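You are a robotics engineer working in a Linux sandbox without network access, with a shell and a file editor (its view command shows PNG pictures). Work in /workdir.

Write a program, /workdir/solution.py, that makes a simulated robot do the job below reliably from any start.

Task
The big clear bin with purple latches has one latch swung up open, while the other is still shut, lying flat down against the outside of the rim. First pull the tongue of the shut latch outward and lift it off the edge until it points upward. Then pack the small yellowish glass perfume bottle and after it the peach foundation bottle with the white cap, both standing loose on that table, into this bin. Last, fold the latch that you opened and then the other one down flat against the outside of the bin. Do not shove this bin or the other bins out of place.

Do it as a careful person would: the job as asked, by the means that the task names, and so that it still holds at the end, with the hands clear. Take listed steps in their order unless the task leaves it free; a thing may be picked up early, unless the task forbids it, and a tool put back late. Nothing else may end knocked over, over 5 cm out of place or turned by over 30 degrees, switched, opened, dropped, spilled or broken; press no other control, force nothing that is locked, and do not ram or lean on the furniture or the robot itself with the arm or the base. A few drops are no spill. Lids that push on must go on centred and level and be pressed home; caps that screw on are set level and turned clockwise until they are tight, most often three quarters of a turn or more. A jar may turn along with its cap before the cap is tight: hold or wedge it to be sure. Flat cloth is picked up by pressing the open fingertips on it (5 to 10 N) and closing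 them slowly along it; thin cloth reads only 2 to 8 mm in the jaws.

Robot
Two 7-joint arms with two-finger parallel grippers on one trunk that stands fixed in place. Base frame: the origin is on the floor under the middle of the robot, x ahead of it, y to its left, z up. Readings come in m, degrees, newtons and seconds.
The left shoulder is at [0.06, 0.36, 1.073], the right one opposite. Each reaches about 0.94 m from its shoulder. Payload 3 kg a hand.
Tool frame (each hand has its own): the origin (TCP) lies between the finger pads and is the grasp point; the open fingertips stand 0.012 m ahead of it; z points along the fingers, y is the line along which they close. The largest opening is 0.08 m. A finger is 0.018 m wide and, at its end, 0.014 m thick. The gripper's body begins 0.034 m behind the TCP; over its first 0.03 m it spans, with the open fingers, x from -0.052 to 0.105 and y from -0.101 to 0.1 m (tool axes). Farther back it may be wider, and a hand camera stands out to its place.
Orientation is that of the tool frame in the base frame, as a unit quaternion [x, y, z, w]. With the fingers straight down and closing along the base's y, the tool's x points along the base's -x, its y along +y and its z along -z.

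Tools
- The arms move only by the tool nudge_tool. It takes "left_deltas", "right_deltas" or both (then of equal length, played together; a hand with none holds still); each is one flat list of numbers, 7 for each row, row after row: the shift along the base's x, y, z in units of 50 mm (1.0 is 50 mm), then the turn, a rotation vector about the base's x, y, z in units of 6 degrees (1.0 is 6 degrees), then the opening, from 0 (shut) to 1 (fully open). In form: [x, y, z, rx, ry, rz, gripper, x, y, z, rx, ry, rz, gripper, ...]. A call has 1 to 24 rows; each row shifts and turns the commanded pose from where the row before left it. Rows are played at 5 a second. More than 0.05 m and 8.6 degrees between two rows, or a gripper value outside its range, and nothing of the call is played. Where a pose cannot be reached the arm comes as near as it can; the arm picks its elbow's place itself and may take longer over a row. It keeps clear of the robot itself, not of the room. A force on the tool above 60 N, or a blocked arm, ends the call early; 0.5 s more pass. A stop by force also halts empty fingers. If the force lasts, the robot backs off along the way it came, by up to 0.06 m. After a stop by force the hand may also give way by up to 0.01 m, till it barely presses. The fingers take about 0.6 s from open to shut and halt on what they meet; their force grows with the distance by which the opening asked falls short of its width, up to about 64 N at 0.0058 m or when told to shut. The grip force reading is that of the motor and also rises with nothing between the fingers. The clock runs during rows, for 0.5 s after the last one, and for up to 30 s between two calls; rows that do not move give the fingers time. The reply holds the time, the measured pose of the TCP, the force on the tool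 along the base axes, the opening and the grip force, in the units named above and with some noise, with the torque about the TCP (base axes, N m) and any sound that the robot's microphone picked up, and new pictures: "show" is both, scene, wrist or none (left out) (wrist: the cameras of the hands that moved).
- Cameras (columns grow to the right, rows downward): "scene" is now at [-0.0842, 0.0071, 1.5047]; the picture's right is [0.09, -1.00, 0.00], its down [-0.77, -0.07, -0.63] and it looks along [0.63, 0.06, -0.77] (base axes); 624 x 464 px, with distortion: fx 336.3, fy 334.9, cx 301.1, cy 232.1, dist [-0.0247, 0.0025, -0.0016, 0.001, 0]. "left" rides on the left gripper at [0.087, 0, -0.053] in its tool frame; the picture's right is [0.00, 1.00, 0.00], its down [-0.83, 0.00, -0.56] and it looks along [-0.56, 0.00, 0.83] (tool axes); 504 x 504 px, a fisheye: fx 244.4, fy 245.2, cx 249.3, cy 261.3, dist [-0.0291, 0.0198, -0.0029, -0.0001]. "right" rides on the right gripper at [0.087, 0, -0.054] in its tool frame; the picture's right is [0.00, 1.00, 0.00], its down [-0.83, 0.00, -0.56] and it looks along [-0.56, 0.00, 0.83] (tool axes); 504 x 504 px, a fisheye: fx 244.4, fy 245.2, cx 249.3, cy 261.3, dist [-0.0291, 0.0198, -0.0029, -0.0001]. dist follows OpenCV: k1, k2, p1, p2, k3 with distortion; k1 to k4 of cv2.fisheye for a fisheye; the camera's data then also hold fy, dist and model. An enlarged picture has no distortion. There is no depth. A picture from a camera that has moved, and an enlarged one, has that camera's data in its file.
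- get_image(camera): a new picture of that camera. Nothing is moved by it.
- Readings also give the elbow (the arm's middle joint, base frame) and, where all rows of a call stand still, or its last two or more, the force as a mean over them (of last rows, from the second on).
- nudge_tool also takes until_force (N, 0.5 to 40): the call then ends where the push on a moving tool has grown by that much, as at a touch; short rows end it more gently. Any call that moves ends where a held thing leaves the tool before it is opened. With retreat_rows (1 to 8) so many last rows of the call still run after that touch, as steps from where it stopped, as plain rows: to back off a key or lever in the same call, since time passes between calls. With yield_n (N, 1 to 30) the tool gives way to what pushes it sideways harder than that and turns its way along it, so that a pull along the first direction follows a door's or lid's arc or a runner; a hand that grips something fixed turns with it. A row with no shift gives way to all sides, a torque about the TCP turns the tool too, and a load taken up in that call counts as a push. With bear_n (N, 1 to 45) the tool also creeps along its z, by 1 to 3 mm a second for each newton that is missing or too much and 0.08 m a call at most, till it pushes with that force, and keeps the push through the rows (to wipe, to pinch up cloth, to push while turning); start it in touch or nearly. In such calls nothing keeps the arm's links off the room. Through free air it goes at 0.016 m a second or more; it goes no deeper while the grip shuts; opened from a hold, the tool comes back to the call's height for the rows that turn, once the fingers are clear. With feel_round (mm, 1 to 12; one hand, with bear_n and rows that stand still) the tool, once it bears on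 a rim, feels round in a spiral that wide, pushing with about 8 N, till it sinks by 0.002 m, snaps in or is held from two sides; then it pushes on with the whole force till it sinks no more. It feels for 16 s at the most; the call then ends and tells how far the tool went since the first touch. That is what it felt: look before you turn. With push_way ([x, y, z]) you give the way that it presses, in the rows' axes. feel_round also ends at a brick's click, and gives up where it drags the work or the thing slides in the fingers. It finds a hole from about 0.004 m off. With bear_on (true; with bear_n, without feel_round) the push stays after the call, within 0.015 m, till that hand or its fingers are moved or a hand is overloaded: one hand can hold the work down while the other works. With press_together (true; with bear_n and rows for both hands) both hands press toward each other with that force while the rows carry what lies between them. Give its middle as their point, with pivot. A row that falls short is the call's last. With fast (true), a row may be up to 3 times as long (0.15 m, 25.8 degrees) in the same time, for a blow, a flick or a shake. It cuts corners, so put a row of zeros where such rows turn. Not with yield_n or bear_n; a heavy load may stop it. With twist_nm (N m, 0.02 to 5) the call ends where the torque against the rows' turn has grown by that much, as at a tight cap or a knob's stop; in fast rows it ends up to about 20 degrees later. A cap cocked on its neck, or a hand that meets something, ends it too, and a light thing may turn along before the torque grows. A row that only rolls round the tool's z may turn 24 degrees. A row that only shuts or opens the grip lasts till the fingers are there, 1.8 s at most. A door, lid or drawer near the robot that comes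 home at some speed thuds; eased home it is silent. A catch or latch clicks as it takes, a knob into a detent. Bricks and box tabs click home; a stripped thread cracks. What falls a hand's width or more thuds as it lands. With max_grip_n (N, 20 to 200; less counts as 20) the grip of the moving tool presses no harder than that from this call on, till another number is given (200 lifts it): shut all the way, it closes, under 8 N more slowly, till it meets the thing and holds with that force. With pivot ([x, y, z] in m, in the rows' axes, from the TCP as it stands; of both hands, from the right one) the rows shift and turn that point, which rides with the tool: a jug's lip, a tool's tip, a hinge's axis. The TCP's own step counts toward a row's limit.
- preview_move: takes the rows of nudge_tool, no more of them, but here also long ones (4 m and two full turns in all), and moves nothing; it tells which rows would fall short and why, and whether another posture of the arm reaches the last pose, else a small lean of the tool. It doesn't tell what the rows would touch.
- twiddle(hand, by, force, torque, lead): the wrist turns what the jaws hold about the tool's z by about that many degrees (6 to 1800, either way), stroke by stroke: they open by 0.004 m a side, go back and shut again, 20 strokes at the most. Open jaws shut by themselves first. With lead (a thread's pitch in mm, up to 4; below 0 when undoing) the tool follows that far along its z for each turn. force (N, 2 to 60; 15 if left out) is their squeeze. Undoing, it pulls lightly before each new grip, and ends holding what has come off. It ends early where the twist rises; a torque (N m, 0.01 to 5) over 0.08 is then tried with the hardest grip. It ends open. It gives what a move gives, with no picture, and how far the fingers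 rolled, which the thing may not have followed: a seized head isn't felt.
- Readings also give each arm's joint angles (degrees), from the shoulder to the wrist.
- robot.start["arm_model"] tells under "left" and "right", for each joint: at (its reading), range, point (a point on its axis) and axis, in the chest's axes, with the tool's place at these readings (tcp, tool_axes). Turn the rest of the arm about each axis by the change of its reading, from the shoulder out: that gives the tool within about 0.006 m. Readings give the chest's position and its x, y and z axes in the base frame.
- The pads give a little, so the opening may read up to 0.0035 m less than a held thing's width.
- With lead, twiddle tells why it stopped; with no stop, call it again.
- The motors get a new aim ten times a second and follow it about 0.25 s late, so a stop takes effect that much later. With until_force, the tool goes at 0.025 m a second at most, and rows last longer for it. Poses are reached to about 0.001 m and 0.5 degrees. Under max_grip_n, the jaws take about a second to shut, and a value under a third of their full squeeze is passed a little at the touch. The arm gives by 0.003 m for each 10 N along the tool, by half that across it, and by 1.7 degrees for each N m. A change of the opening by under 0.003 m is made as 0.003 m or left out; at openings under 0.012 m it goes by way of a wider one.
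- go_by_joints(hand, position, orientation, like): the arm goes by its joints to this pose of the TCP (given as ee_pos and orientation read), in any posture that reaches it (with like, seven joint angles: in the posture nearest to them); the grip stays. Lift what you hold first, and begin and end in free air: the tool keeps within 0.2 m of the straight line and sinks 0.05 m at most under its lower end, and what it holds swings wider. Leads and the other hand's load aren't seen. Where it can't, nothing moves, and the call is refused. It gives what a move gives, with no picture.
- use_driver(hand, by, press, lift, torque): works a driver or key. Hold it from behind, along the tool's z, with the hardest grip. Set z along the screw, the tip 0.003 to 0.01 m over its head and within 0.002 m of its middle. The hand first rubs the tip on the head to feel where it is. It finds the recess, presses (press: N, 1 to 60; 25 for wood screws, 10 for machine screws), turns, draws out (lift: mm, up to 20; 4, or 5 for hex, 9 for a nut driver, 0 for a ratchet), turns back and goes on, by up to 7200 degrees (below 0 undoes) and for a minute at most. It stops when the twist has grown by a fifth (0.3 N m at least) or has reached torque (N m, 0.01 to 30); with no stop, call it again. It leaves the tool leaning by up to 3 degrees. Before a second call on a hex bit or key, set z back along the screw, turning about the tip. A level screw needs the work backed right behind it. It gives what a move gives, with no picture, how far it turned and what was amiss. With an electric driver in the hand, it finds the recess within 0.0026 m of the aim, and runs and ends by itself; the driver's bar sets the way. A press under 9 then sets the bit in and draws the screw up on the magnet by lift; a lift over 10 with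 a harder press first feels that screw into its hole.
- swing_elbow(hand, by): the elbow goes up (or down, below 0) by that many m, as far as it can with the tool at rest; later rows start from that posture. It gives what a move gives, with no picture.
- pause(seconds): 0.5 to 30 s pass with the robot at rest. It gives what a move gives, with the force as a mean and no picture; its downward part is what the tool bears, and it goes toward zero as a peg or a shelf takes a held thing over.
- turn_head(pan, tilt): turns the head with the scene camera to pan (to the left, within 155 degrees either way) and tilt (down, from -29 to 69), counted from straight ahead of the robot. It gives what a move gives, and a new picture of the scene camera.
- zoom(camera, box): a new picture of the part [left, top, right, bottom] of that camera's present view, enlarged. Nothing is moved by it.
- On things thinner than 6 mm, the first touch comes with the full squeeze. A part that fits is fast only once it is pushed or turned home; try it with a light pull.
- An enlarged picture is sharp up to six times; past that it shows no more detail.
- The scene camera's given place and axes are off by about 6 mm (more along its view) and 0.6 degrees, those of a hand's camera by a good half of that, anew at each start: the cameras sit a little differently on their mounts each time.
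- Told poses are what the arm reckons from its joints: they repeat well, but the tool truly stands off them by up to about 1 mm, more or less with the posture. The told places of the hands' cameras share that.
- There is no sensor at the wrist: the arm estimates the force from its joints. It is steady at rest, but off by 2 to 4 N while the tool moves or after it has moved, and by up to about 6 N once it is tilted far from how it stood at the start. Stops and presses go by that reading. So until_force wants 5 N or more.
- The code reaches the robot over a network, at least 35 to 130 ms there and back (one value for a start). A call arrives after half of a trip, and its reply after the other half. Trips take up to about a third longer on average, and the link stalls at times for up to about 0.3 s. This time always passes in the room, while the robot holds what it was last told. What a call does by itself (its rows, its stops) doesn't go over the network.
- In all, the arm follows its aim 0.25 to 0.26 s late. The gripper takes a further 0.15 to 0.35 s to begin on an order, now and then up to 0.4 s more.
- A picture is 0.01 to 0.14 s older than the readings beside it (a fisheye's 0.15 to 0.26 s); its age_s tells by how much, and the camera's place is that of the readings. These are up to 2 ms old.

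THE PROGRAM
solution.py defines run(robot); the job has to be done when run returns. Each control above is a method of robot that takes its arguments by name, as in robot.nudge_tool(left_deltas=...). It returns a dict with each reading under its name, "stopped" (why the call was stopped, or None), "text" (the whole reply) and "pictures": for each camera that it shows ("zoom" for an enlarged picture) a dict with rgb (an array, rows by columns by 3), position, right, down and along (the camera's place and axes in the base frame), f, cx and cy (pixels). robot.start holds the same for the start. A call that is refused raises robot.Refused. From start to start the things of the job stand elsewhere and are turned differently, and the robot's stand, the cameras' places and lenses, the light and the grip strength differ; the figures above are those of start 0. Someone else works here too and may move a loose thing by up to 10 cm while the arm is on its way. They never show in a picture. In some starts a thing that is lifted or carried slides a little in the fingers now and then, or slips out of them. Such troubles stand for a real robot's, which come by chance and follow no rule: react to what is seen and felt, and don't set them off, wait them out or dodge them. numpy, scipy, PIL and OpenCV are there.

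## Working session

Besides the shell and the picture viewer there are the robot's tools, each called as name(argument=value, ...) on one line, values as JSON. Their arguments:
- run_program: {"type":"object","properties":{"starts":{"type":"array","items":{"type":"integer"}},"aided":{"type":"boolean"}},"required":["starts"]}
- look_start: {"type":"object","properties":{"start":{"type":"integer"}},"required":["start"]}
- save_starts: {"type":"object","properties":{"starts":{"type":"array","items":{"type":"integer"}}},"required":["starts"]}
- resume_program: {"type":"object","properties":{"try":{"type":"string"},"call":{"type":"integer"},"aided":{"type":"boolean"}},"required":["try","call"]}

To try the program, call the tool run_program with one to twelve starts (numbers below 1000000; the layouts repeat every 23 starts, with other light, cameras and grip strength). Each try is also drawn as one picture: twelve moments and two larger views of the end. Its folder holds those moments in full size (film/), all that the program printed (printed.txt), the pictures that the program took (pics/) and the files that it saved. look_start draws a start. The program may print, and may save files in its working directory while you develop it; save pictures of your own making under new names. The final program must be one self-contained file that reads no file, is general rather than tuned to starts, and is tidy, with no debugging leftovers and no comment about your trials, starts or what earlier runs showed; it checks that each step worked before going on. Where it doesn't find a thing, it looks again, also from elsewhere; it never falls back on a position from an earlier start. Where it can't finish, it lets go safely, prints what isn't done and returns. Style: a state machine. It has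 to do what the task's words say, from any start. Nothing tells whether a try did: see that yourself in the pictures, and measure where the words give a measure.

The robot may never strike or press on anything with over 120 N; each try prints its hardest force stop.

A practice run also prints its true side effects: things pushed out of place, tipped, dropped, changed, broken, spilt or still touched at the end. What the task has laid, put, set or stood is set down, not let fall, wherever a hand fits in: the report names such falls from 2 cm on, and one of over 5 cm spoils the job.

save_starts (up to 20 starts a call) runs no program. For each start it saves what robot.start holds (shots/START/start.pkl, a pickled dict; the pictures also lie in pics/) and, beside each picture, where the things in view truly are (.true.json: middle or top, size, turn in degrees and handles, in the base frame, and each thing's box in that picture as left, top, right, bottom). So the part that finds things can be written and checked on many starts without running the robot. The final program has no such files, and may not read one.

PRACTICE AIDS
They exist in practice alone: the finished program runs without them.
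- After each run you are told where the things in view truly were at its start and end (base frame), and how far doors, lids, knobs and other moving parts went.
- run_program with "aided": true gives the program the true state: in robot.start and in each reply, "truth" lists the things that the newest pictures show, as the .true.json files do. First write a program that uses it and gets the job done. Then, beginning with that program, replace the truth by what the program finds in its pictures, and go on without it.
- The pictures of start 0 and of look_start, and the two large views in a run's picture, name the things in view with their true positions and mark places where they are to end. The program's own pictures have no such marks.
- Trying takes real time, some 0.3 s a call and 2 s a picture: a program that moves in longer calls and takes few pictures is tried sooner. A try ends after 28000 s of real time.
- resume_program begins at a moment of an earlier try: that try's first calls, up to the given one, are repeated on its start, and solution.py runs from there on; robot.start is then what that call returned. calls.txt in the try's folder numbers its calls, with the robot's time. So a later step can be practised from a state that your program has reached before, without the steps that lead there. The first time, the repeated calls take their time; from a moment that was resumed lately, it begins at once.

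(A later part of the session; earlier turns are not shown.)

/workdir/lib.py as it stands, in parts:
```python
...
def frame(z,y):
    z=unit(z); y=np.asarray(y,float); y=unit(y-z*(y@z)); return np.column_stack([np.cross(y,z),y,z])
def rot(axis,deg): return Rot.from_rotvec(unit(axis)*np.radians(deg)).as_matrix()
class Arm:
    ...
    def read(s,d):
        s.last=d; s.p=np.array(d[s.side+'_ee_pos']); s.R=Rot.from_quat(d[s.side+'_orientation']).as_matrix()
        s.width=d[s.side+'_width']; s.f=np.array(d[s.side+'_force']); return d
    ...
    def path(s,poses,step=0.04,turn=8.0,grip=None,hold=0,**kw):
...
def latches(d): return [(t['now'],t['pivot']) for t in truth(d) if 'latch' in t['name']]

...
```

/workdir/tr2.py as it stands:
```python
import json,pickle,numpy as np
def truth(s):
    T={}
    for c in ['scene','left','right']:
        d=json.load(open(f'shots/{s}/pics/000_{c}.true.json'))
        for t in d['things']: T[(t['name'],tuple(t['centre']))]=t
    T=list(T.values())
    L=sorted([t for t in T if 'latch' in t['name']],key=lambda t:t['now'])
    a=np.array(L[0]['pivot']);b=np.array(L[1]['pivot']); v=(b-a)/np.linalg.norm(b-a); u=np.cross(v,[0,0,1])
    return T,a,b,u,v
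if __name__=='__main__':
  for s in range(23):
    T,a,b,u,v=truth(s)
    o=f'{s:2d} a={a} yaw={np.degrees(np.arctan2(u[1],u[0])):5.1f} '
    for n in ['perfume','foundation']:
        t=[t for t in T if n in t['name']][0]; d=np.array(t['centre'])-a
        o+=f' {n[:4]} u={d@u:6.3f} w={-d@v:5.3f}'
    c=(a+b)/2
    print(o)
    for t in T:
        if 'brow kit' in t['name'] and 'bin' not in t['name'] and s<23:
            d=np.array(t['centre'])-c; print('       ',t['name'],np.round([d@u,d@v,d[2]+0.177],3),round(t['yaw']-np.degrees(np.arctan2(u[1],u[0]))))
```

View /workdir/v/a.png

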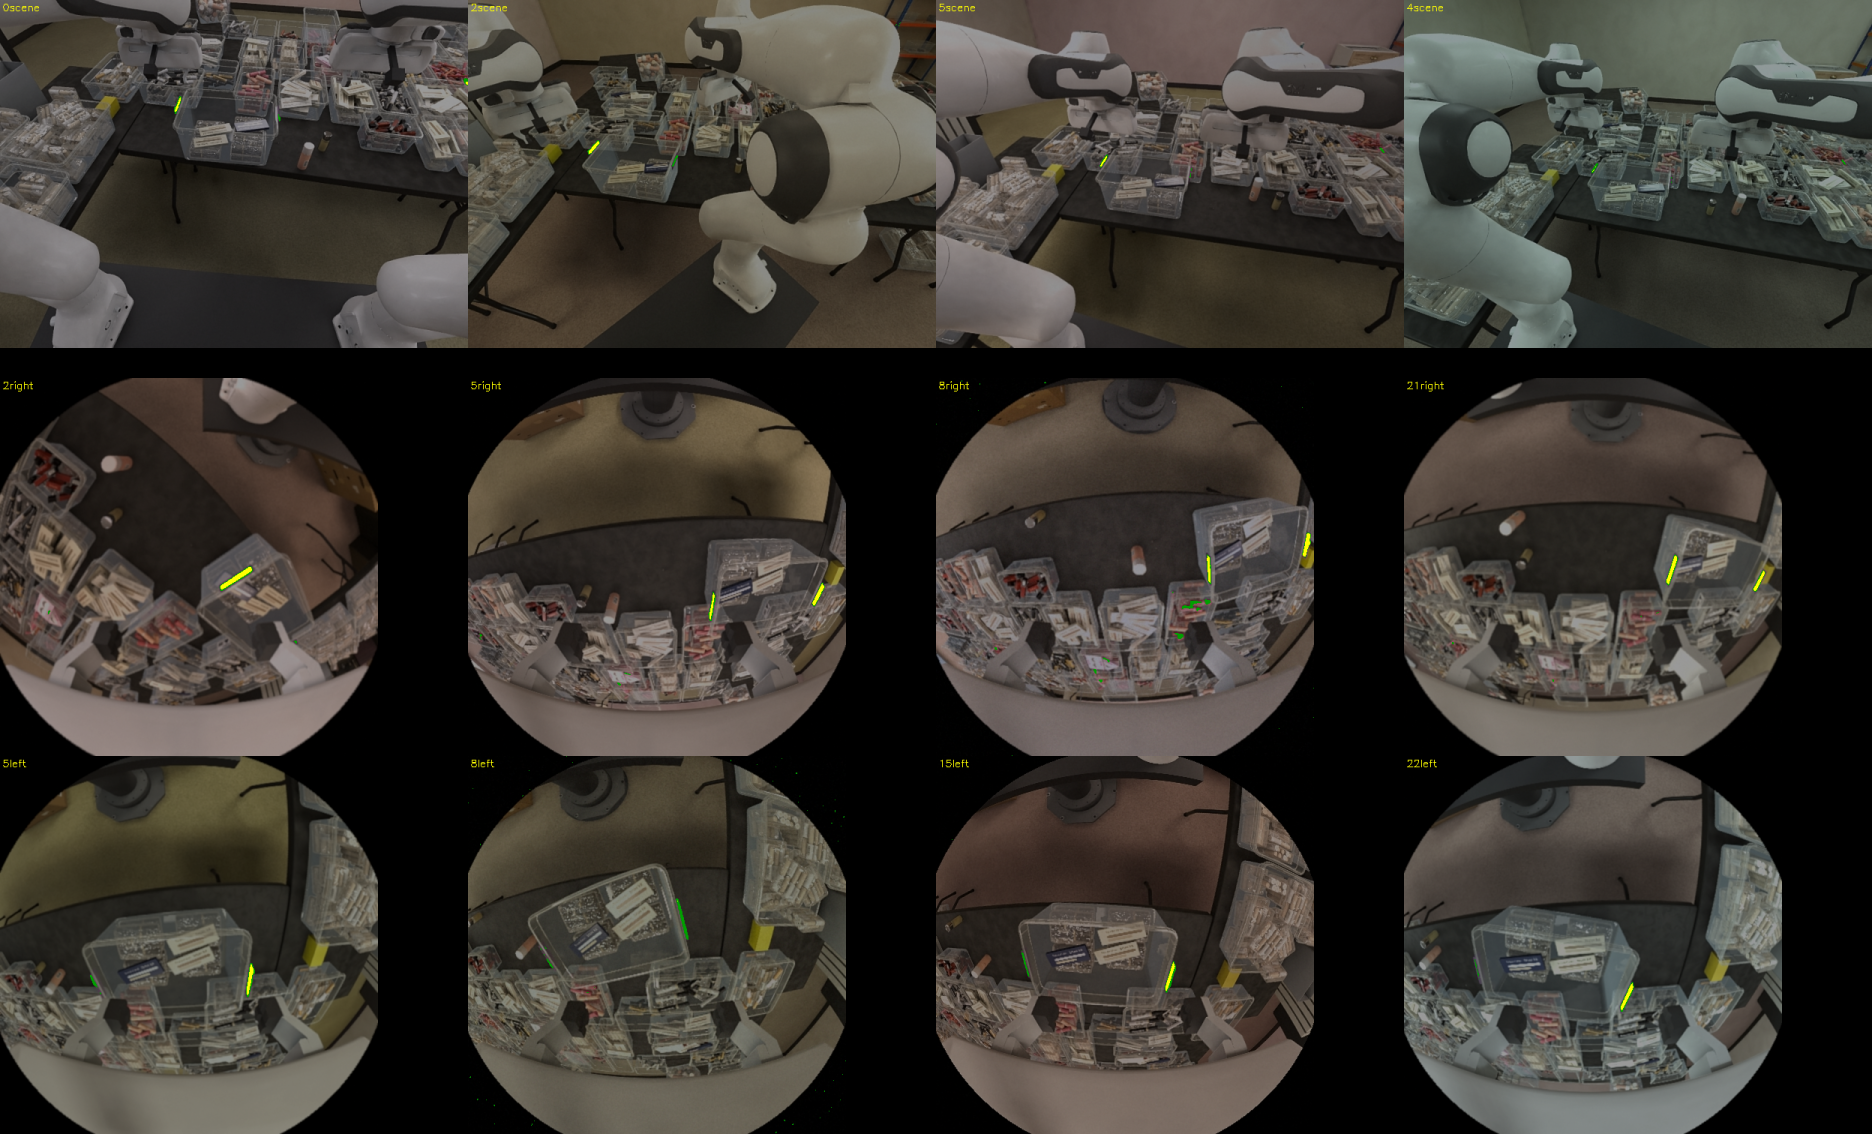

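```bash
cd /workdir; mkdir -p src; cat > src/a_base.py <<'E'
"""Open the bin's shut latch, pack two bottles into the bin, fold both latches down."""
from dataclasses import dataclass, replace

import cv2
import numpy as np
from scipy.optimize import least_squares, minimize
from scipy.spatial.transform import Rotation

UP = np.array([0.0, 0.0, 1.0])
MM = 0.001

# The bin and its latches.
HINGE_SPAN = 0.376       # from one hinge to the other
HINGE_HEIGHT = 0.177     # over the table
RIM_HEIGHT = 0.180
RIM_WIDTH = 0.011
BIN_HALF = np.array([0.1285, 0.185])
LATCH_HALF_WIDTH = 0.045
TONGUE_LENGTH = 0.0223
TONGUE_RADIUS = 0.00185
BARREL_RADIUS = 0.00285

# The hand.
MAX_OPENING = 0.08
FINGERTIP = 0.012        # ahead of the TCP


class Trouble(Exception):
    """A step did not work out."""


# ---------------------------------------------------------------- geometry

def unit(v):
    v = np.asarray(v, float)
    return v / np.linalg.norm(v, axis=-1, keepdims=True)


def turn(axis, degrees):
    return Rotation.from_rotvec(unit(axis) * degrees, degrees=True).as_matrix()


def level(v):
    return np.asarray(v, float) * [1, 1, 0]


def heading(degrees):
    return np.array([np.cos(np.radians(degrees)), np.sin(np.radians(degrees)), 0.0])


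def bearing(v):
    return float(np.degrees(np.arctan2(v[1], v[0])))


def hand_down(ahead):
    """Tool axes with the fingers straight down and the camera looking toward `ahead`."""
    x = -unit(level(ahead))
    return np.column_stack([x, np.cross(-UP, x), -UP])
E
cat > src/b_picture.py <<'E'


# ---------------------------------------------------------------- pictures

class Picture:
    """A picture with its camera. `mount` (shift, rotation vector) corrects the camera's told pose."""

    def __init__(self, data, mount=np.zeros(6)):
        self.rgb = data['rgb'].astype(np.float32)
        self.focal = np.array([data['f'], data.get('fy', data['f'])])
        self.centre = np.array([data['cx'], data['cy']])
        self.dist = np.asarray(data.get('dist', np.zeros(5)), float)
        self.fisheye = data.get('model') == 'fisheye'
        self.told_eye = np.asarray(data['position'], float)
        self.told_axes = unit([data['right'], data['down'], data['along']]).T
        self.eye, self.axes = self.pose(mount)

    def pose(self, mount):
        return (self.told_eye + self.told_axes @ mount[:3],
                self.told_axes @ Rotation.from_rotvec(mount[3:]).as_matrix())

    def project(self, points):
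        """Pixels of points (..., 3); far outside the picture for those the lens cannot see."""
        x, y, z = np.moveaxis((np.asarray(points) - self.eye) @ self.axes, -1, 0)
        r = np.hypot(x, y) + 1e-12
        angle, k = np.arctan2(r, z), self.dist
        if self.fisheye:
            bent = angle * np.polyval([k[3], k[2], k[1], k[0], 1], angle ** 2)
        else:
            slope = np.tan(np.minimum(angle, 1.2))
            bent = slope * np.polyval([k[4], k[1], k[0], 1], slope ** 2)
        pixels = np.stack([x, y], -1) * (bent / r)[..., None] * self.focal + self.centre
        return np.where((angle < 1.1)[..., None], pixels, -1000.0)

    def local_rays(self, pixels):
        """Directions of pixels (n, 2) in the camera's own axes."""
        matrix = np.array([[self.focal[0], 0, self.centre[0]], [0, self.focal[1], self.centre[1]], [0, 0, 1]])
        pixels = np.asarray(pixels, float).reshape(-1, 1, 2)
        if self.fisheye:
            flat = cv2.fisheye.undistortPoints(pixels, matrix, self.dist[:4])
        else:
            flat = cv2.undistortPoints(pixels, matrix, self.dist)
        return unit(np.column_stack([flat.reshape(-1, 2), np.ones(len(flat))]))

    def rays(self, pixels):
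        return self.local_rays(pixels) @ self.axes.T

    def sample(self, layer, points, outside=0.0):
        """Values of a layer of this picture where the points (..., 3) appear."""
        x, y = np.moveaxis(self.project(points), -1, 0)
        seen = (x >= 0) & (y >= 0) & (x < layer.shape[1] - 1) & (y < layer.shape[0] - 1)
        x, y = np.where(seen, x, 0), np.where(seen, y, 0)
        i, j = y.astype(int), x.astype(int)
        fy, fx = y - i, x - j
        value = ((layer[i, j] * (1 - fx) + layer[i, j + 1] * fx) * (1 - fy)
                 + (layer[i + 1, j] * (1 - fx) + layer[i + 1, j + 1] * fx) * fy)
        return np.where(seen, value, outside)

    def tints(self, blur=0.7):
        """Layers of log(red / green), log(blue / green) and log(green)."""
        red, green, blue = cv2.split(np.log(cv2.GaussianBlur(self.rgb, (0, 0), blur) + 6))
        return np.dstack([red - green, blue - green, green])


def blobs(mask, least_area):
    """The connected parts of a mask, each as a mask of its own."""
    count, labels, stats, _ = cv2.connectedComponentsWithStats(mask.astype(np.uint8))
    return [labels == i for i in range(1, count) if stats[i, cv2.CC_STAT_AREA] >= least_area]


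def centroid(mask):
    rows, columns = np.nonzero(mask)
    return np.array([columns.mean(), rows.mean()])
E
cat > src/c_latch.py <<'E'


# ---------------------------------------------------------------- finding the latches

@dataclass
class Latch:
    hinge: np.ndarray    # middle of the hinge
    out: np.ndarray      # level, away from the bin
    angle: float         # 0: shut, hanging down; 180: open, pointing up

    @property
    def ahead(self):
        """Along the hinge, away from the robot."""
        along = np.cross(self.out, UP)
        return along if along @ self.hinge > 0 else -along

    def at(self, out, up):
        return self.hinge + out * self.out + up * UP

    def tongue(self, radius, angle=None):
        angle = np.radians(self.angle if angle is None else angle)
        return self.at(radius * np.sin(angle), -radius * np.cos(angle))

    def hand(self, dip):
        """Tool axes that point at the bin, `dip` degrees under the level, the camera along the hinge."""
        z = -np.cos(np.radians(dip)) * self.out - np.sin(np.radians(dip)) * UP
        return np.column_stack([-self.ahead, np.cross(z, -self.ahead), z])

    def hull(self):
        a = np.linspace(0, 2 * np.pi, 12, endpoint=False)[:, None]
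        ring = np.cos(a) * self.out + np.sin(a) * UP
        section = np.vstack([self.hinge + BARREL_RADIUS * ring,
                             self.tongue(TONGUE_LENGTH - TONGUE_RADIUS) + TONGUE_RADIUS * ring])
        side = LATCH_HALF_WIDTH * np.cross(self.out, UP)
        return np.vstack([section - side, section + side])


def purple_layer(picture):
    """How purple each pixel is, against the picture's overall colour cast."""
    tints = picture.tints()
    lit = picture.rgb.max(2) > 30
    if not lit.any():
        return np.zeros(lit.shape, np.float32)
    red, blue = (tints[..., i] - np.median(tints[..., i][lit]) for i in (0, 1))
    return np.minimum(red, blue) - 0.5 * np.maximum(red - 2 * blue, 0)


def find_latch_pair(pictures):
    """Rough places of two purple things a bin's length apart, or None."""
    eyes, rays, weights, owners = [], [], [], []
    for index, picture in enumerate(pictures):
        purple = purple_layer(picture)
        parts = [(np.sum(purple[part] - 0.1), part) for part in blobs(purple > 0.13, 10)]
        for strength, part in sorted(parts, key=lambda item: -item[0])[:8]:
            ray = picture.rays(centroid(part))[0]
            if ray[2] < -0.2:
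                eyes.append(picture.eye)
                rays.append(ray)
                weights.append(min(1.0, np.sqrt(strength / 15)))
                owners.append(index)
    if len(rays) < 3:
        return None
    eyes, rays, weights, owners = map(np.array, (eyes, rays, weights, owners))
    best, pair = 1.5, None
    for z in np.arange(0.75, 1.1, 0.004):
        points = eyes + rays * ((z - eyes[:, 2]) / rays[:, 2])[:, None]
        apart = np.linalg.norm(points[:, None] - points[None], axis=2)
        votes = weights * np.exp(-(apart / 0.025) ** 2)
        middles = votes @ points / votes.sum(1)[:, None]
        support = sum(votes[:, owners == index].max(1) for index in set(owners))
        support = support * (np.linalg.norm(level(middles), axis=1) < 1.2)
        span = np.linalg.norm(middles[:, None] - middles[None], axis=2)
        score = 2 * np.sqrt(np.outer(support, support)) * np.exp(-((span - HINGE_SPAN) / 0.03) ** 2)
        i, j = np.unravel_index(np.argmax(score), score.shape)
        if score[i, j] > best:
            best, pair = score[i, j], (middles[i], middles[j])
    return pair


def latch_outline(picture, near, within):
    """Camera-frame rays around the largest purple patch that lies toward a point, or None."""
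    purple = purple_layer(picture)
    patches = cv2.morphologyEx((purple > 0.12).astype(np.uint8), cv2.MORPH_OPEN, np.ones((3, 3)))
    parts = blobs(cv2.morphologyEx(patches, cv2.MORPH_CLOSE, np.ones((7, 7))), 150)
    parts = [part for part in parts if np.percentile(purple[part], 80) > 0.22
             and np.linalg.norm(np.cross(picture.rays(centroid(part))[0], near - picture.eye)) < within]
    if not parts:
        return None
    part = max(parts, key=lambda p: purple[p].sum())
    part = part & (purple > max(0.12, 0.4 * np.median(purple[part])))
    corners = cv2.convexHull(cv2.findNonZero(part.astype(np.uint8)))
    return picture.local_rays(corners)


def fit_latch(sightings, guess, mount, calibrate):
    """Fit the latch's hull to its outlines in some pictures; with `calibrate` the camera's mount too.

    Outline and hull are compared by how far they extend in each of many directions.
    Returns the latch, the mount and the typical misfit in pixels.
    """
    a = np.linspace(0, 2 * np.pi, 24, endpoint=False)
    views = []
    for picture, rays in sightings:
        along = unit(rays.mean(0))
        first = np.linalg.svd(rays - rays @ along[:, None] * along)[2][0]
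        fan = np.outer(first, np.cos(a)) + np.outer(np.cross(along, first), np.sin(a))
        views.append((picture, along, fan, (rays @ fan / (rays @ along)[:, None]).max(0)))

    def unpack(x):
        latch = Latch(guess.hinge + x[:3] * MM, heading(bearing(guess.out) + x[3]), x[4])
        return latch, np.concatenate([x[6:9] * MM, np.radians(x[9:12])]) if calibrate else mount

    def misfit(x):
        latch, trial = unpack(x)
        hull, errors = latch.hull(), []
        for picture, along, fan, extent in views:
            eye, axes = picture.pose(trial)
            rays = (hull - eye) @ axes
            errors.append(((rays @ fan / (rays @ along)[:, None]).max(0) - extent) * picture.focal[0] + x[5])
        return np.concatenate(errors)

    def cost(x):
        priors = [x[:3] / 100, [x[3] / 20, x[5]], x[6:9] / 2, x[9:12] / 0.2]
        return np.concatenate([misfit(x), *priors])

    extra = np.concatenate([mount[:3] / MM, np.degrees(mount[3:])]) if calibrate else []
    fits = [least_squares(cost, np.concatenate([[0, 0, 0, 0, angle, 0], extra]), loss='soft_l1',
                          f_scale=1.0, max_nfev=40) for angle in guess_angles(guess)]
    x = min(fits, key=lambda fit: fit.cost).x
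    return *unpack(x), float(np.mean(np.abs(misfit(x))))


def guess_angles(guess):
    return [0.0, 90.0, 180.0] if guess.angle is None else [guess.angle]
E
cat > t_pair.py <<'E'
import pickle,time
exec(''.join(open(f'src/{n}.py').read() for n in ['a_base','b_picture','c_latch']))
from tr2 import truth as tr
for s in range(26):
    T,a,b,u,v=tr(s); st=pickle.load(open(f'shots/{s}/start.pkl','rb'))
    t=time.time(); P=find_latch_pair([Picture(d) for d in st['pictures'].values()])
    if P is None: print(s,None); continue
    P=sorted(P,key=lambda p:p[1])
    print(s,np.round((P[0]-a)*1000),np.round((P[1]-b)*1000),round(time.time()-t,2))
E
python3 t_pair.py
```

```text
0 [-18.  -5.   5.] [-0.  1.  5.] 0.06
1 [-12.  -5.   4.] [9. 0. 4.] 0.05
2 [-14.  -0.   4.] [-3.  4.  4.] 0.05
3 [-21. -12.  12.] [-5. -6. 12.] 0.05
4 [-17.  -5.   9.] [-5.  3.  9.] 0.05
5 [-29.  -4.  12.] [-15.   1.  12.] 0.05
6 [-4. -7. -8.] [ 7.  2. -8.] 0.05
7 [-22.  -6.  13.] [-11.   1.  13.] 0.05
8 [-19. -15.  15.] [-5. -8. 15.] 0.05
9 [-25.  -4.  15.] [-7.  2. 15.] 0.05
10 [-13.  -3.   7.] [-2.  3.  7.] 0.05
11 [-17. -13.  16.] [ 5. -8. 16.] 0.05
12 [-36.  17.  10.] [ 6. 12. 10.] 0.05
13 [-18.  -7.   9.] [-5. -3.  9.] 0.05
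14 [-14. -11.  20.] [-5. -4. 20.] 0.05
15 [-16.   2.  11.] [-1.  7. 11.] 0.05
16 [-17.  -4.   4.] [5. 6. 4.] 0.05
17 [-21.  -2.  12.] [-1.  1. 12.] 0.05
18 [-10.  -6.   7.] [-0. -2.  7.] 0.05
19 [-22.  -9.  20.] [-11.  -9.  20.] 0.05
20 [-12.   3.  12.] [-6.  0. 12.] 0.05
21 [-16.  -3.  15.] [-6. -3. 15.] 0.05
22 [-17.  -9.  15.] [-10.  -3.  15.] 0.05
23 [-26. -12.  13.] [-11.  -4.  13.] 0.05
24 [-29. -15.  24.] [-7. -5. 24.] 0.07
25 [-17.   2.   8.] [ 2. -1.  8.] 0.05
```

```bash
cd /workdir; cat > dev.py <<'E'
import json,glob,pickle,time,os,sys
import numpy as np, cv2
np.set_printoptions(precision=2,suppress=True,linewidth=200)
def load(f):
    d=json.load(open(f[:-3]+'json')); d['rgb']=cv2.imread(f)[...,::-1].copy(); return d
def source(names=None):
    fs=sorted(glob.glob('/workdir/src/*.py'))
    return ''.join(open(f).read() for f in fs if names is None or os.path.basename(f)[0] in names)
E
cat > t_fit.py <<'E'
from dev import *
exec(source('abc'))
def go(files,a,o,ang):
    g=Latch(np.array(a)+[-0.02,0.008,0.012],heading(bearing(o)+4),None)
    S=[]
    for f in files:
        p=Picture(load(f)); r=latch_outline(p,g.hinge,0.08)
        print(f,None if r is None else len(r))
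        if r is not None: S.append((p,r))
    t=time.time(); L,m,e=fit_latch(S,g,np.zeros(6),True)
    print((L.hinge-a)*1000,bearing(L.out)-bearing(o),L.angle,m[:3]*1000,np.degrees(m[3:]),e,time.time()-t)
R='runs/003_start0/pics/'
go([R+'003_right.png',R+'007_right.png',R+'010_right.png'],[0.701,-0.128,0.913],[-0.026,-1,0],0)
go([R+'016_left.png',R+'019_left.png'],[0.711,0.248,0.913],[0.026,1,0],180)
R='runs/007_start3/pics/'
go([R+'003_right.png',R+'006_right.png'],[0.719,0.103,0.910],[0,-1,0],0)
go([R+'037_right.png'],[0.719,0.103,0.910],[0,-1,0],48)
E
python3 t_fit.py
cat > e7.py <<'E'
def run(robot):
    Rr=Arm(robot,'right'); Ll=Arm(robot,'left')
    D=frame(-UP,[0,1,0])
    for arm,p,R in [(Rr,[0.7,0.2,0.87],D),(Rr,[0.66,0.15,0.87],D),(Rr,[0.65,0.22,0.87],D),(Rr,[0.6,-0.2,0.87],rot(UP,-130)@D),(Rr,[0.45,0.3,1.2],D),(Ll,[0.65,-0.2,0.82],D),(Ll,[0.65,-0.15,0.82],D)]:
        rows=arm.rows([(np.array(p),R)],step=0.1,turn=30)
        d=robot.preview_move(**{arm.side+'_deltas':[x for r in rows for x in r]})
        print(arm.side,p,{k:v for k,v in d.items() if k!='pictures'})
    Ll.go(np.array([0.4,0.6,1.2]),D)
    Rr.go(np.array([0.72,0.25,1.05]),D); print(Rr.last['text']); print(list(Rr.last))
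    Rr.go(np.array([0.6,0.0,1.05]),D,hold=2); print(Rr.last['text'])
E
cat lib.py e7.py > solution.py
```

```text
runs/003_start0/pics/003_right.png 16
runs/003_start0/pics/007_right.png 16
runs/003_start0/pics/010_right.png 16
[ 2.   -1.01  3.86] -0.8259541827494559 0.8688957053056315 [-0.59  5.24 -5.49] [-0.03 -0.08 -0.09] 0.5794243936473911 0.08227419853210449
runs/003_start0/pics/016_left.png 16
runs/003_start0/pics/019_left.png 14
[-1.29 -1.13  3.82] -0.37253367062074005 179.75938003994148 [-2.78  1.04  0.67] [-0.07 -0.05  0.  ] 0.28835411151695384 0.08089876174926758
runs/007_start3/pics/003_right.png 18
runs/007_start3/pics/006_right.png 22
[-0.59 -0.34 -1.52] -0.17698679994083477 2.6892698968957953 [ 0.01 -0.01 -0.01] [-0.05  0.31  0.03] 0.40787507180479493 0.07680773735046387
runs/007_start3/pics/037_right.png 15
[ 1.37  0.01 -2.8 ] -0.373567217301769 50.068547078928766 [ 0.01 -0.01 -0.01] [ 0.01 -0.    0.  ] 0.2380581962312899 0.0609583854675293
```

run_program(starts=[3], aided=true)

```text
start 3: the program ran to its end; ended at 8 s after 10 calls; force stops 0; side effects: none; picture: runs/009_start3/film.png
truly, at the start (base frame, m): purple bin latch middle [0.719, 0.103, 0.901], turned to 0.0 degrees (shut 0.0, open 180.0); slim perfume bottle middle [0.655, -0.178, 0.778], turned -2.0 degrees; brow kit bin middle [0.719, 0.291, 0.823], turned 0.0 degrees; peach foundation bottle middle [0.648, -0.33, 0.792], turned -46.0 degrees; purple bin latch middle [0.72, 0.479, 0.918], turned to 180.0 degrees (shut 0.0, open 180.0)
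truly, at the end (base frame, m): purple bin latch middle [0.719, 0.103, 0.901], turned to 0.0 degrees (shut 0.0, open 180.0); slim perfume bottle middle [0.655, -0.178, 0.778], turned -2.0 degrees; brow kit bin middle [0.719, 0.291, 0.823], turned 0.0 degrees; peach foundation bottle middle [0.648, -0.33, 0.792], turned -46.0 degrees; purple bin latch middle [0.72, 0.479, 0.918], turned to 180.0 degrees (shut 0.0, open 180.0); wand concealer bag middle [0.54, 0.78, 0.89], turned -24.0 degrees; wand concealer bag middle [0.378, 0.762, 0.827], turned 163.0 degrees; wand concealer bag middle [0.421, 0.863, 0.883], turned -2.0 degrees; wand concealer bag middle [0.502, 0.761, 0.834], turned -1.0 degrees; brick lipstick middle [0.762, -0.401, 0.807], turned 85.0 degrees; lip balm bag middle [0.478, 0.768, 0.796], turned 94.0 degrees; brick lipstick middle [0.789, -0.407, 0.822], turned 19.0 degrees; wand concealer bag middle [0.541, 0.875, 0.873], turned -150.0 degrees
truly, parts that move: purple bin latch turns from 0 (shut) to 180 (open) degrees: 0 at the start, 0 to 0 on the way, 0 at the end; purple bin latch turns from 0 (shut) to 180 (open) degrees: 180 at the start, 180 to 180 on the way, 180 at the end
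t_top_z': [0.733, 0.851]}, {'name': 'purple bin latch', 'centre': [0.72, 0.479, 0.918], 'handles': [[0.72, 0.479, 0.93]], 'moves': 'turns', 'axis': [1.0, 0.0, 0.0], 'pivot': [0.72, 0.479, 0.91], 'now': 180.0, 'shut_open': [0.0, 180.0]}]}
t: 5.2
left_ee_pos: [0.4, 0.6002, 1.1998]
left_orientation: [-0.001, 1.0, 0.0, 0.001]
left_force: [0.2, -0.1, 0.2]
left_ft_torque: [-0.03, 0.11, 0.05]
left_width: 0.0799
left_grip_force: 0.1
left_joint angles: [-8.3, -28.4, -21.5, 126.0, -10.1, 80.7, -25.7]
left_elbow: [-0.0259, 0.378, 1.3869]
right_ee_pos: [0.6689, 0.1162, 1.0871]
right_orientation: [0.0, 1.0, 0.001, 0.001]
right_force: [1.6, 0.1, 1.6]
right_ft_torque: [0.12, 0.29, 0.1]
right_width: 0.0799
right_grip_force: 0.1
right_joint angles: [36.2, 56.7, 6.0, 28.2, -5.1, 95.0, 39.1]
right_elbow: [0.3042, -0.1699, 1.178]
right hand out of reach, approached as far as the arm can: row 7 (row 7: the arm is stretched; short by 0.03 m and 0.0 degrees)
right joints allow a turn about the tool's z of: [80.0, -250.0]
chest position: [-0.0, 0.0001, 1.073]
chest axes: [[1.0, 0.0001, 0.0], [-0.0001, 1.0, 0.0], [0.0, 0.0, 1.0]]
head pan, tilt: [12.2, 51.0]
['stopped', 'text', 't', 'left_ee_pos', 'left_orientation', 'left_force', 'left_ft_torque', 'left_width', 'left_grip_force', 'left_joint angles', 'left_elbow', 'right_ee_pos', 'right_orientation', 'right_force', 'right_ft_torque', 'right_width', 'right_grip_force', 'right_joint angles', 'right_elbow', 'right hand out of reach, approached as far as the arm can', "right joints allow a turn about the tool's z of", 'chest position', 'chest axes', 'head pan, tilt', 'truth', 'pictures']
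t: 8.1
left_ee_pos: [0.4001, 0.5999, 1.1996]
left_orientation: [0.0, 1.0, 0.0, 0.001]
left_force: [0.2, 0.4, -0.9]
left_mean force: [0.02, 0.44, -0.9]
left_ft_torque: [0.1, 0.07, 0.0]
left_width: 0.0799
left_grip_force: 0.1
left_joint angles: [-8.3, -28.4, -21.5, 126.0, -10.1, 80.7, -25.7]
left_elbow: [-0.0259, 0.378, 1.3869]
right_ee_pos: [0.5489, -0.1342, 1.0877]
right_orientation: [0.0, 1.0, 0.0, 0.001]
right_force: [1.1, 0.0, 1.0]
right_mean force: [0.61, -0.12, 0.64]
right_ft_torque: [0.05, 0.25, 0.07]
right_width: 0.0799
right_grip_force: 0.0
right_joint angles: [24.1, -2.3, 0.7, 118.8, 0.0, 63.4, 24.8]
right_elbow: [0.123, -0.3311, 1.3921]
right joints allow a turn about the tool's z of: [90.0, -230.0]
chest position: [-0.0, -0.0, 1.073]
chest axes: [[1.0, -0.0001, 0.0], [0.0001, 1.0, 0.0001], [0.0, -0.0001, 1.0]]
head pan, tilt: [12.2, 51.0]
```

```bash
cd /workdir; head -7 runs/009_start3/printed.txt | sed "s/'truth.*//" | cut -c1-900
```

```text
right [0.7, 0.2, 0.87] {'stopped': None, 'text': 'right hand would fall short: row 5 (row 5: the arm is stretched; short by 0.067 m and 0.0 degrees; no clear posture reaches the last pose from here)', 'right hand would fall short': 'row 5 (row 5: the arm is stretched; short by 0.067 m and 0.0 degrees; no clear posture reaches the last pose from here)', 
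right [0.66, 0.15, 0.87] {'stopped': None, 'text': 'every row is in reach', 'every row is in reach': '', 
right [0.65, 0.22, 0.87] {'stopped': None, 'text': 'right hand would fall short: row 5 (row 5: the arm is stretched; short by 0.032 m and 0.0 degrees; no clear posture reaches the last pose from here; it does with the tool turned by [21.0, -21.0, 0.0] degrees about the base axes)', 'right hand would fall short': 'row 5 (row 5: the arm is stretched; short by 0.032 m and 0.0 degrees; no clear posture reaches the last pose from here; it does with the tool turned by [21.0, -21.0, 0.0] degrees about the base axes)', 
right [0.6, -0.2, 0.87] {'stopped': None, 'text': 'every row is in reach', 'every row is in reach': '', 
right [0.45, 0.3, 1.2] {'stopped': None, 'text': 'right hand would fall short: row 4, 5 (row 4: the arm would meet the other arm; short by 0.043 m and 0.0 degrees; no clear posture reaches the last pose from here)', 'right hand would fall short': 'row 4, 5 (row 4: the arm would meet the other arm; short by 0.043 m and 0.0 degrees; no clear posture reaches the last pose from here)', 
left [0.65, -0.2, 0.82] {'stopped': None, 'text': 'left hand would fall short: row 4, 5, 6, 7 (row 4: the arm would meet the other arm; short by 0.02 m and 0.0 degrees; no clear posture reaches the last pose from here; it does with the tool turned by [0.0, -30.0, 0.0] degrees about the base axes)', 'left hand would fall short': 'row 4, 5, 6, 7 (row 4: the arm would meet the other arm; short by 0.02 m and 0.0 degrees; no clear posture reaches the last pose from here; it does with the tool turned by [0.0, -30.0, 0.0] degrees about the base axes)', 
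left [0.65, -0.15, 0.82] {'stopped': None, 'text': 'left hand would fall short: row 5, 6, 7 (row 5: the arm would meet the other arm; short by 0.076 m and 0.0 degrees; another posture of the arm reaches the last pose)', 'left hand would fall short': 'row 5, 6, 7 (row 5: the arm would meet the other arm; short by 0.076 m and 0.0 degrees; another posture of the arm reaches the last pose)', 
```

```bash
cd /workdir; cat > src/g_arm.py <<'E'


# ---------------------------------------------------------------- moving an arm

class Arm:
    """One arm. A pose is a pair: the TCP's place and the tool's axes as the columns of a matrix."""

    ROWS_PER_CALL = 24

    def __init__(self, robot, side):
        self.robot, self.side = robot, side
        self.mount = np.zeros(6)
        self.read(robot.start)
        self.aim = self.pose
        self.opening = min(self.width, MAX_OPENING)

        model = robot.start['arm_model'][side]
        joints, finger_axis = np.array(model['point']), np.array(model['tool_axes'][2])
        chest = np.array(robot.start['chest position'])
        self.shoulder = chest + joints[0] @ np.array(robot.start['chest axes'])
        self.length = np.linalg.norm(joints[3] - joints[0]) + np.linalg.norm(joints[5] - joints[3])
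        wrist_to_tcp = np.array(model['tcp']) - joints[5]
        self.wrist_back = wrist_to_tcp @ finger_axis
        self.wrist_aside = np.linalg.norm(np.cross(wrist_to_tcp, finger_axis))

    def read(self, reply):
        self.reply = reply
        self.pose = (np.array(reply[f'{self.side}_ee_pos'], float),
                     Rotation.from_quat(reply[f'{self.side}_orientation']).as_matrix())
        self.width = reply[f'{self.side}_width']

    def spare_reach(self, pose):
        """How far the arm is from being stretched at a pose."""
        place, axes = pose
        flange = (place - self.wrist_back * axes[:, 2] - self.shoulder) @ axes
        return self.length - np.hypot(flange[2], np.hypot(*flange[:2]) - self.wrist_aside)

    def reaches(self, poses):
        return all(self.spare_reach(pose) > 0.016 for pose in poses)

    def rows(self, poses, step, swing):
        rows, (place, axes) = [], self.aim
        for next_place, next_axes in poses:
            shift = next_place - place
            spin = Rotation.from_matrix(next_axes @ axes.T).as_rotvec(degrees=True)
            count = int(np.ceil(max(np.linalg.norm(shift) / step, np.linalg.norm(spin) / swing, 1e-6)))
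            rows += [[*shift / count / 0.05, *spin / count / 6, self.opening / MAX_OPENING]] * count
            place, axes = next_place, next_axes
        return rows

    def deltas(self, rows):
        return {f'{self.side}_deltas': [float(value) for row in rows for value in row]}

    def can_follow(self, poses):
        if not self.reaches(poses):
            return False
        try:
            reply = self.robot.preview_move(**self.deltas(self.rows(poses, 0.15, 45)))
        except self.robot.Refused:
            return False
        return 'fall short' not in reply['text']

    def follow(self, poses, step=0.04, swing=8.0, settle=0, **options):
        """Go through the poses. False if the move was stopped or fell short."""
        rows = self.rows(poses, step, swing) + [[0] * 6 + [self.opening / MAX_OPENING]] * settle
        for first in range(0, len(rows), self.ROWS_PER_CALL):
            self.read(self.robot.nudge_tool(**self.deltas(rows[first:first + self.ROWS_PER_CALL]), **options))
            if self.reply['stopped'] or 'out of reach' in self.reply['text']:
                self.aim = self.pose
                return False
        self.aim = poses[-1]
        return True

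    def go(self, *poses, **options):
        """Go through poses in free air."""
        if not self.follow(poses, **options):
            raise Trouble(f'the {self.side} hand did not get through: {self.reply["stopped"] or "out of reach"}')

    def shifted(self, by):
        return self.aim[0] + by, self.aim[1]

    def jaws(self, opening, **options):
        self.opening = float(np.clip(opening, 0, MAX_OPENING))
        self.follow([self.aim], settle=2, **options)

    def look(self):
        return Picture(self.robot.get_image(camera=self.side)['pictures'][self.side], self.mount)
E
cat > e8.py <<'E'

import pickle
def run(robot):
    T=robot.start['truth']
    Ls=sorted([t for t in T if 'latch' in t['name']],key=lambda t:t['now'])
    a,b=[np.array(t['pivot']) for t in Ls]; v=unit(b-a); u=np.cross(v,UP); tab=a[2]-0.177
    A={s:Arm(robot,s) for s in ['left','right']}
    log=[]
    def shot(arm,tag):
        d=robot.get_image(camera=arm.side); log.append((arm.side,tag,d['pictures'][arm.side],d['truth'],arm.pose))
    def park(arm): arm.go((np.array([0.3,0.62*np.sign(arm.shoulder[1]),1.22]),hand_down([1,0,0])))
    def try_go(arm,poses):
        if arm.can_follow(poses): return arm.follow(poses,settle=2)
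        print('cannot',arm.side,np.round(poses[-1][0],3),round(arm.spare_reach(poses[-1]),3)); return False
    for side,L in [('left',Latch(b,v,180)),('right',Latch(a,-v,0))]:
        arm=A[side]; park(A['left' if side=='right' else 'right'])
        for dip,sw in [(90,35),(90,-35),(60,-30),(60,0),(60,30),(30,25),(30,-25)]:
            R=turn(UP,sw)@L.hand(dip); p=L.hinge-0.075*R[:,2]+0.06*np.cos(np.radians(dip))*UP
            if try_go(arm,[(p,R)]): shot(arm,('latch',dip,sw))
        arm.go(arm.shifted(0.08*UP))
    arm=A['right']
    for w,uu in [(0.12,-0.1),(0.36,-0.1)]:
        p=a-w*v+uu*u; p[2]=tab+0.36
        if try_go(arm,[(p,hand_down(u))]): shot(arm,('table',w))
    for n,top in [('perfume',0.09),('foundation',0.118)]:
        c=np.array([t for t in robot.get_image(camera='right')['truth']+T if n in t['name']][0]['centre'])
        for h,yaw in [(0.25,0),(0.25,40)]:
            R=hand_down(turn(UP,yaw)@u)
            if try_go(arm,[(np.array([c[0],c[1],tab+h]),R)]): shot(arm,('bottle',n,h,yaw))
    arm.go(arm.shifted(0.08*UP))
    c=(a+b)/2
    arm=min(A.values(),key=lambda m:np.linalg.norm(m.shoulder-c))
    if arm.side=='left': park(A['right'])
    for uu,vv in [(0.0,-0.03),(0.0,0.08)]:
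        if try_go(arm,[(c+uu*u+vv*v+0.1*UP,hand_down(u))]): shot(arm,('bin',vv))
    pickle.dump((T,log),open('views.pkl','wb'))
E
cat src/a_*.py src/b_*.py src/c_*.py src/g_*.py e8.py > solution.py
```

```text
(no output)
```

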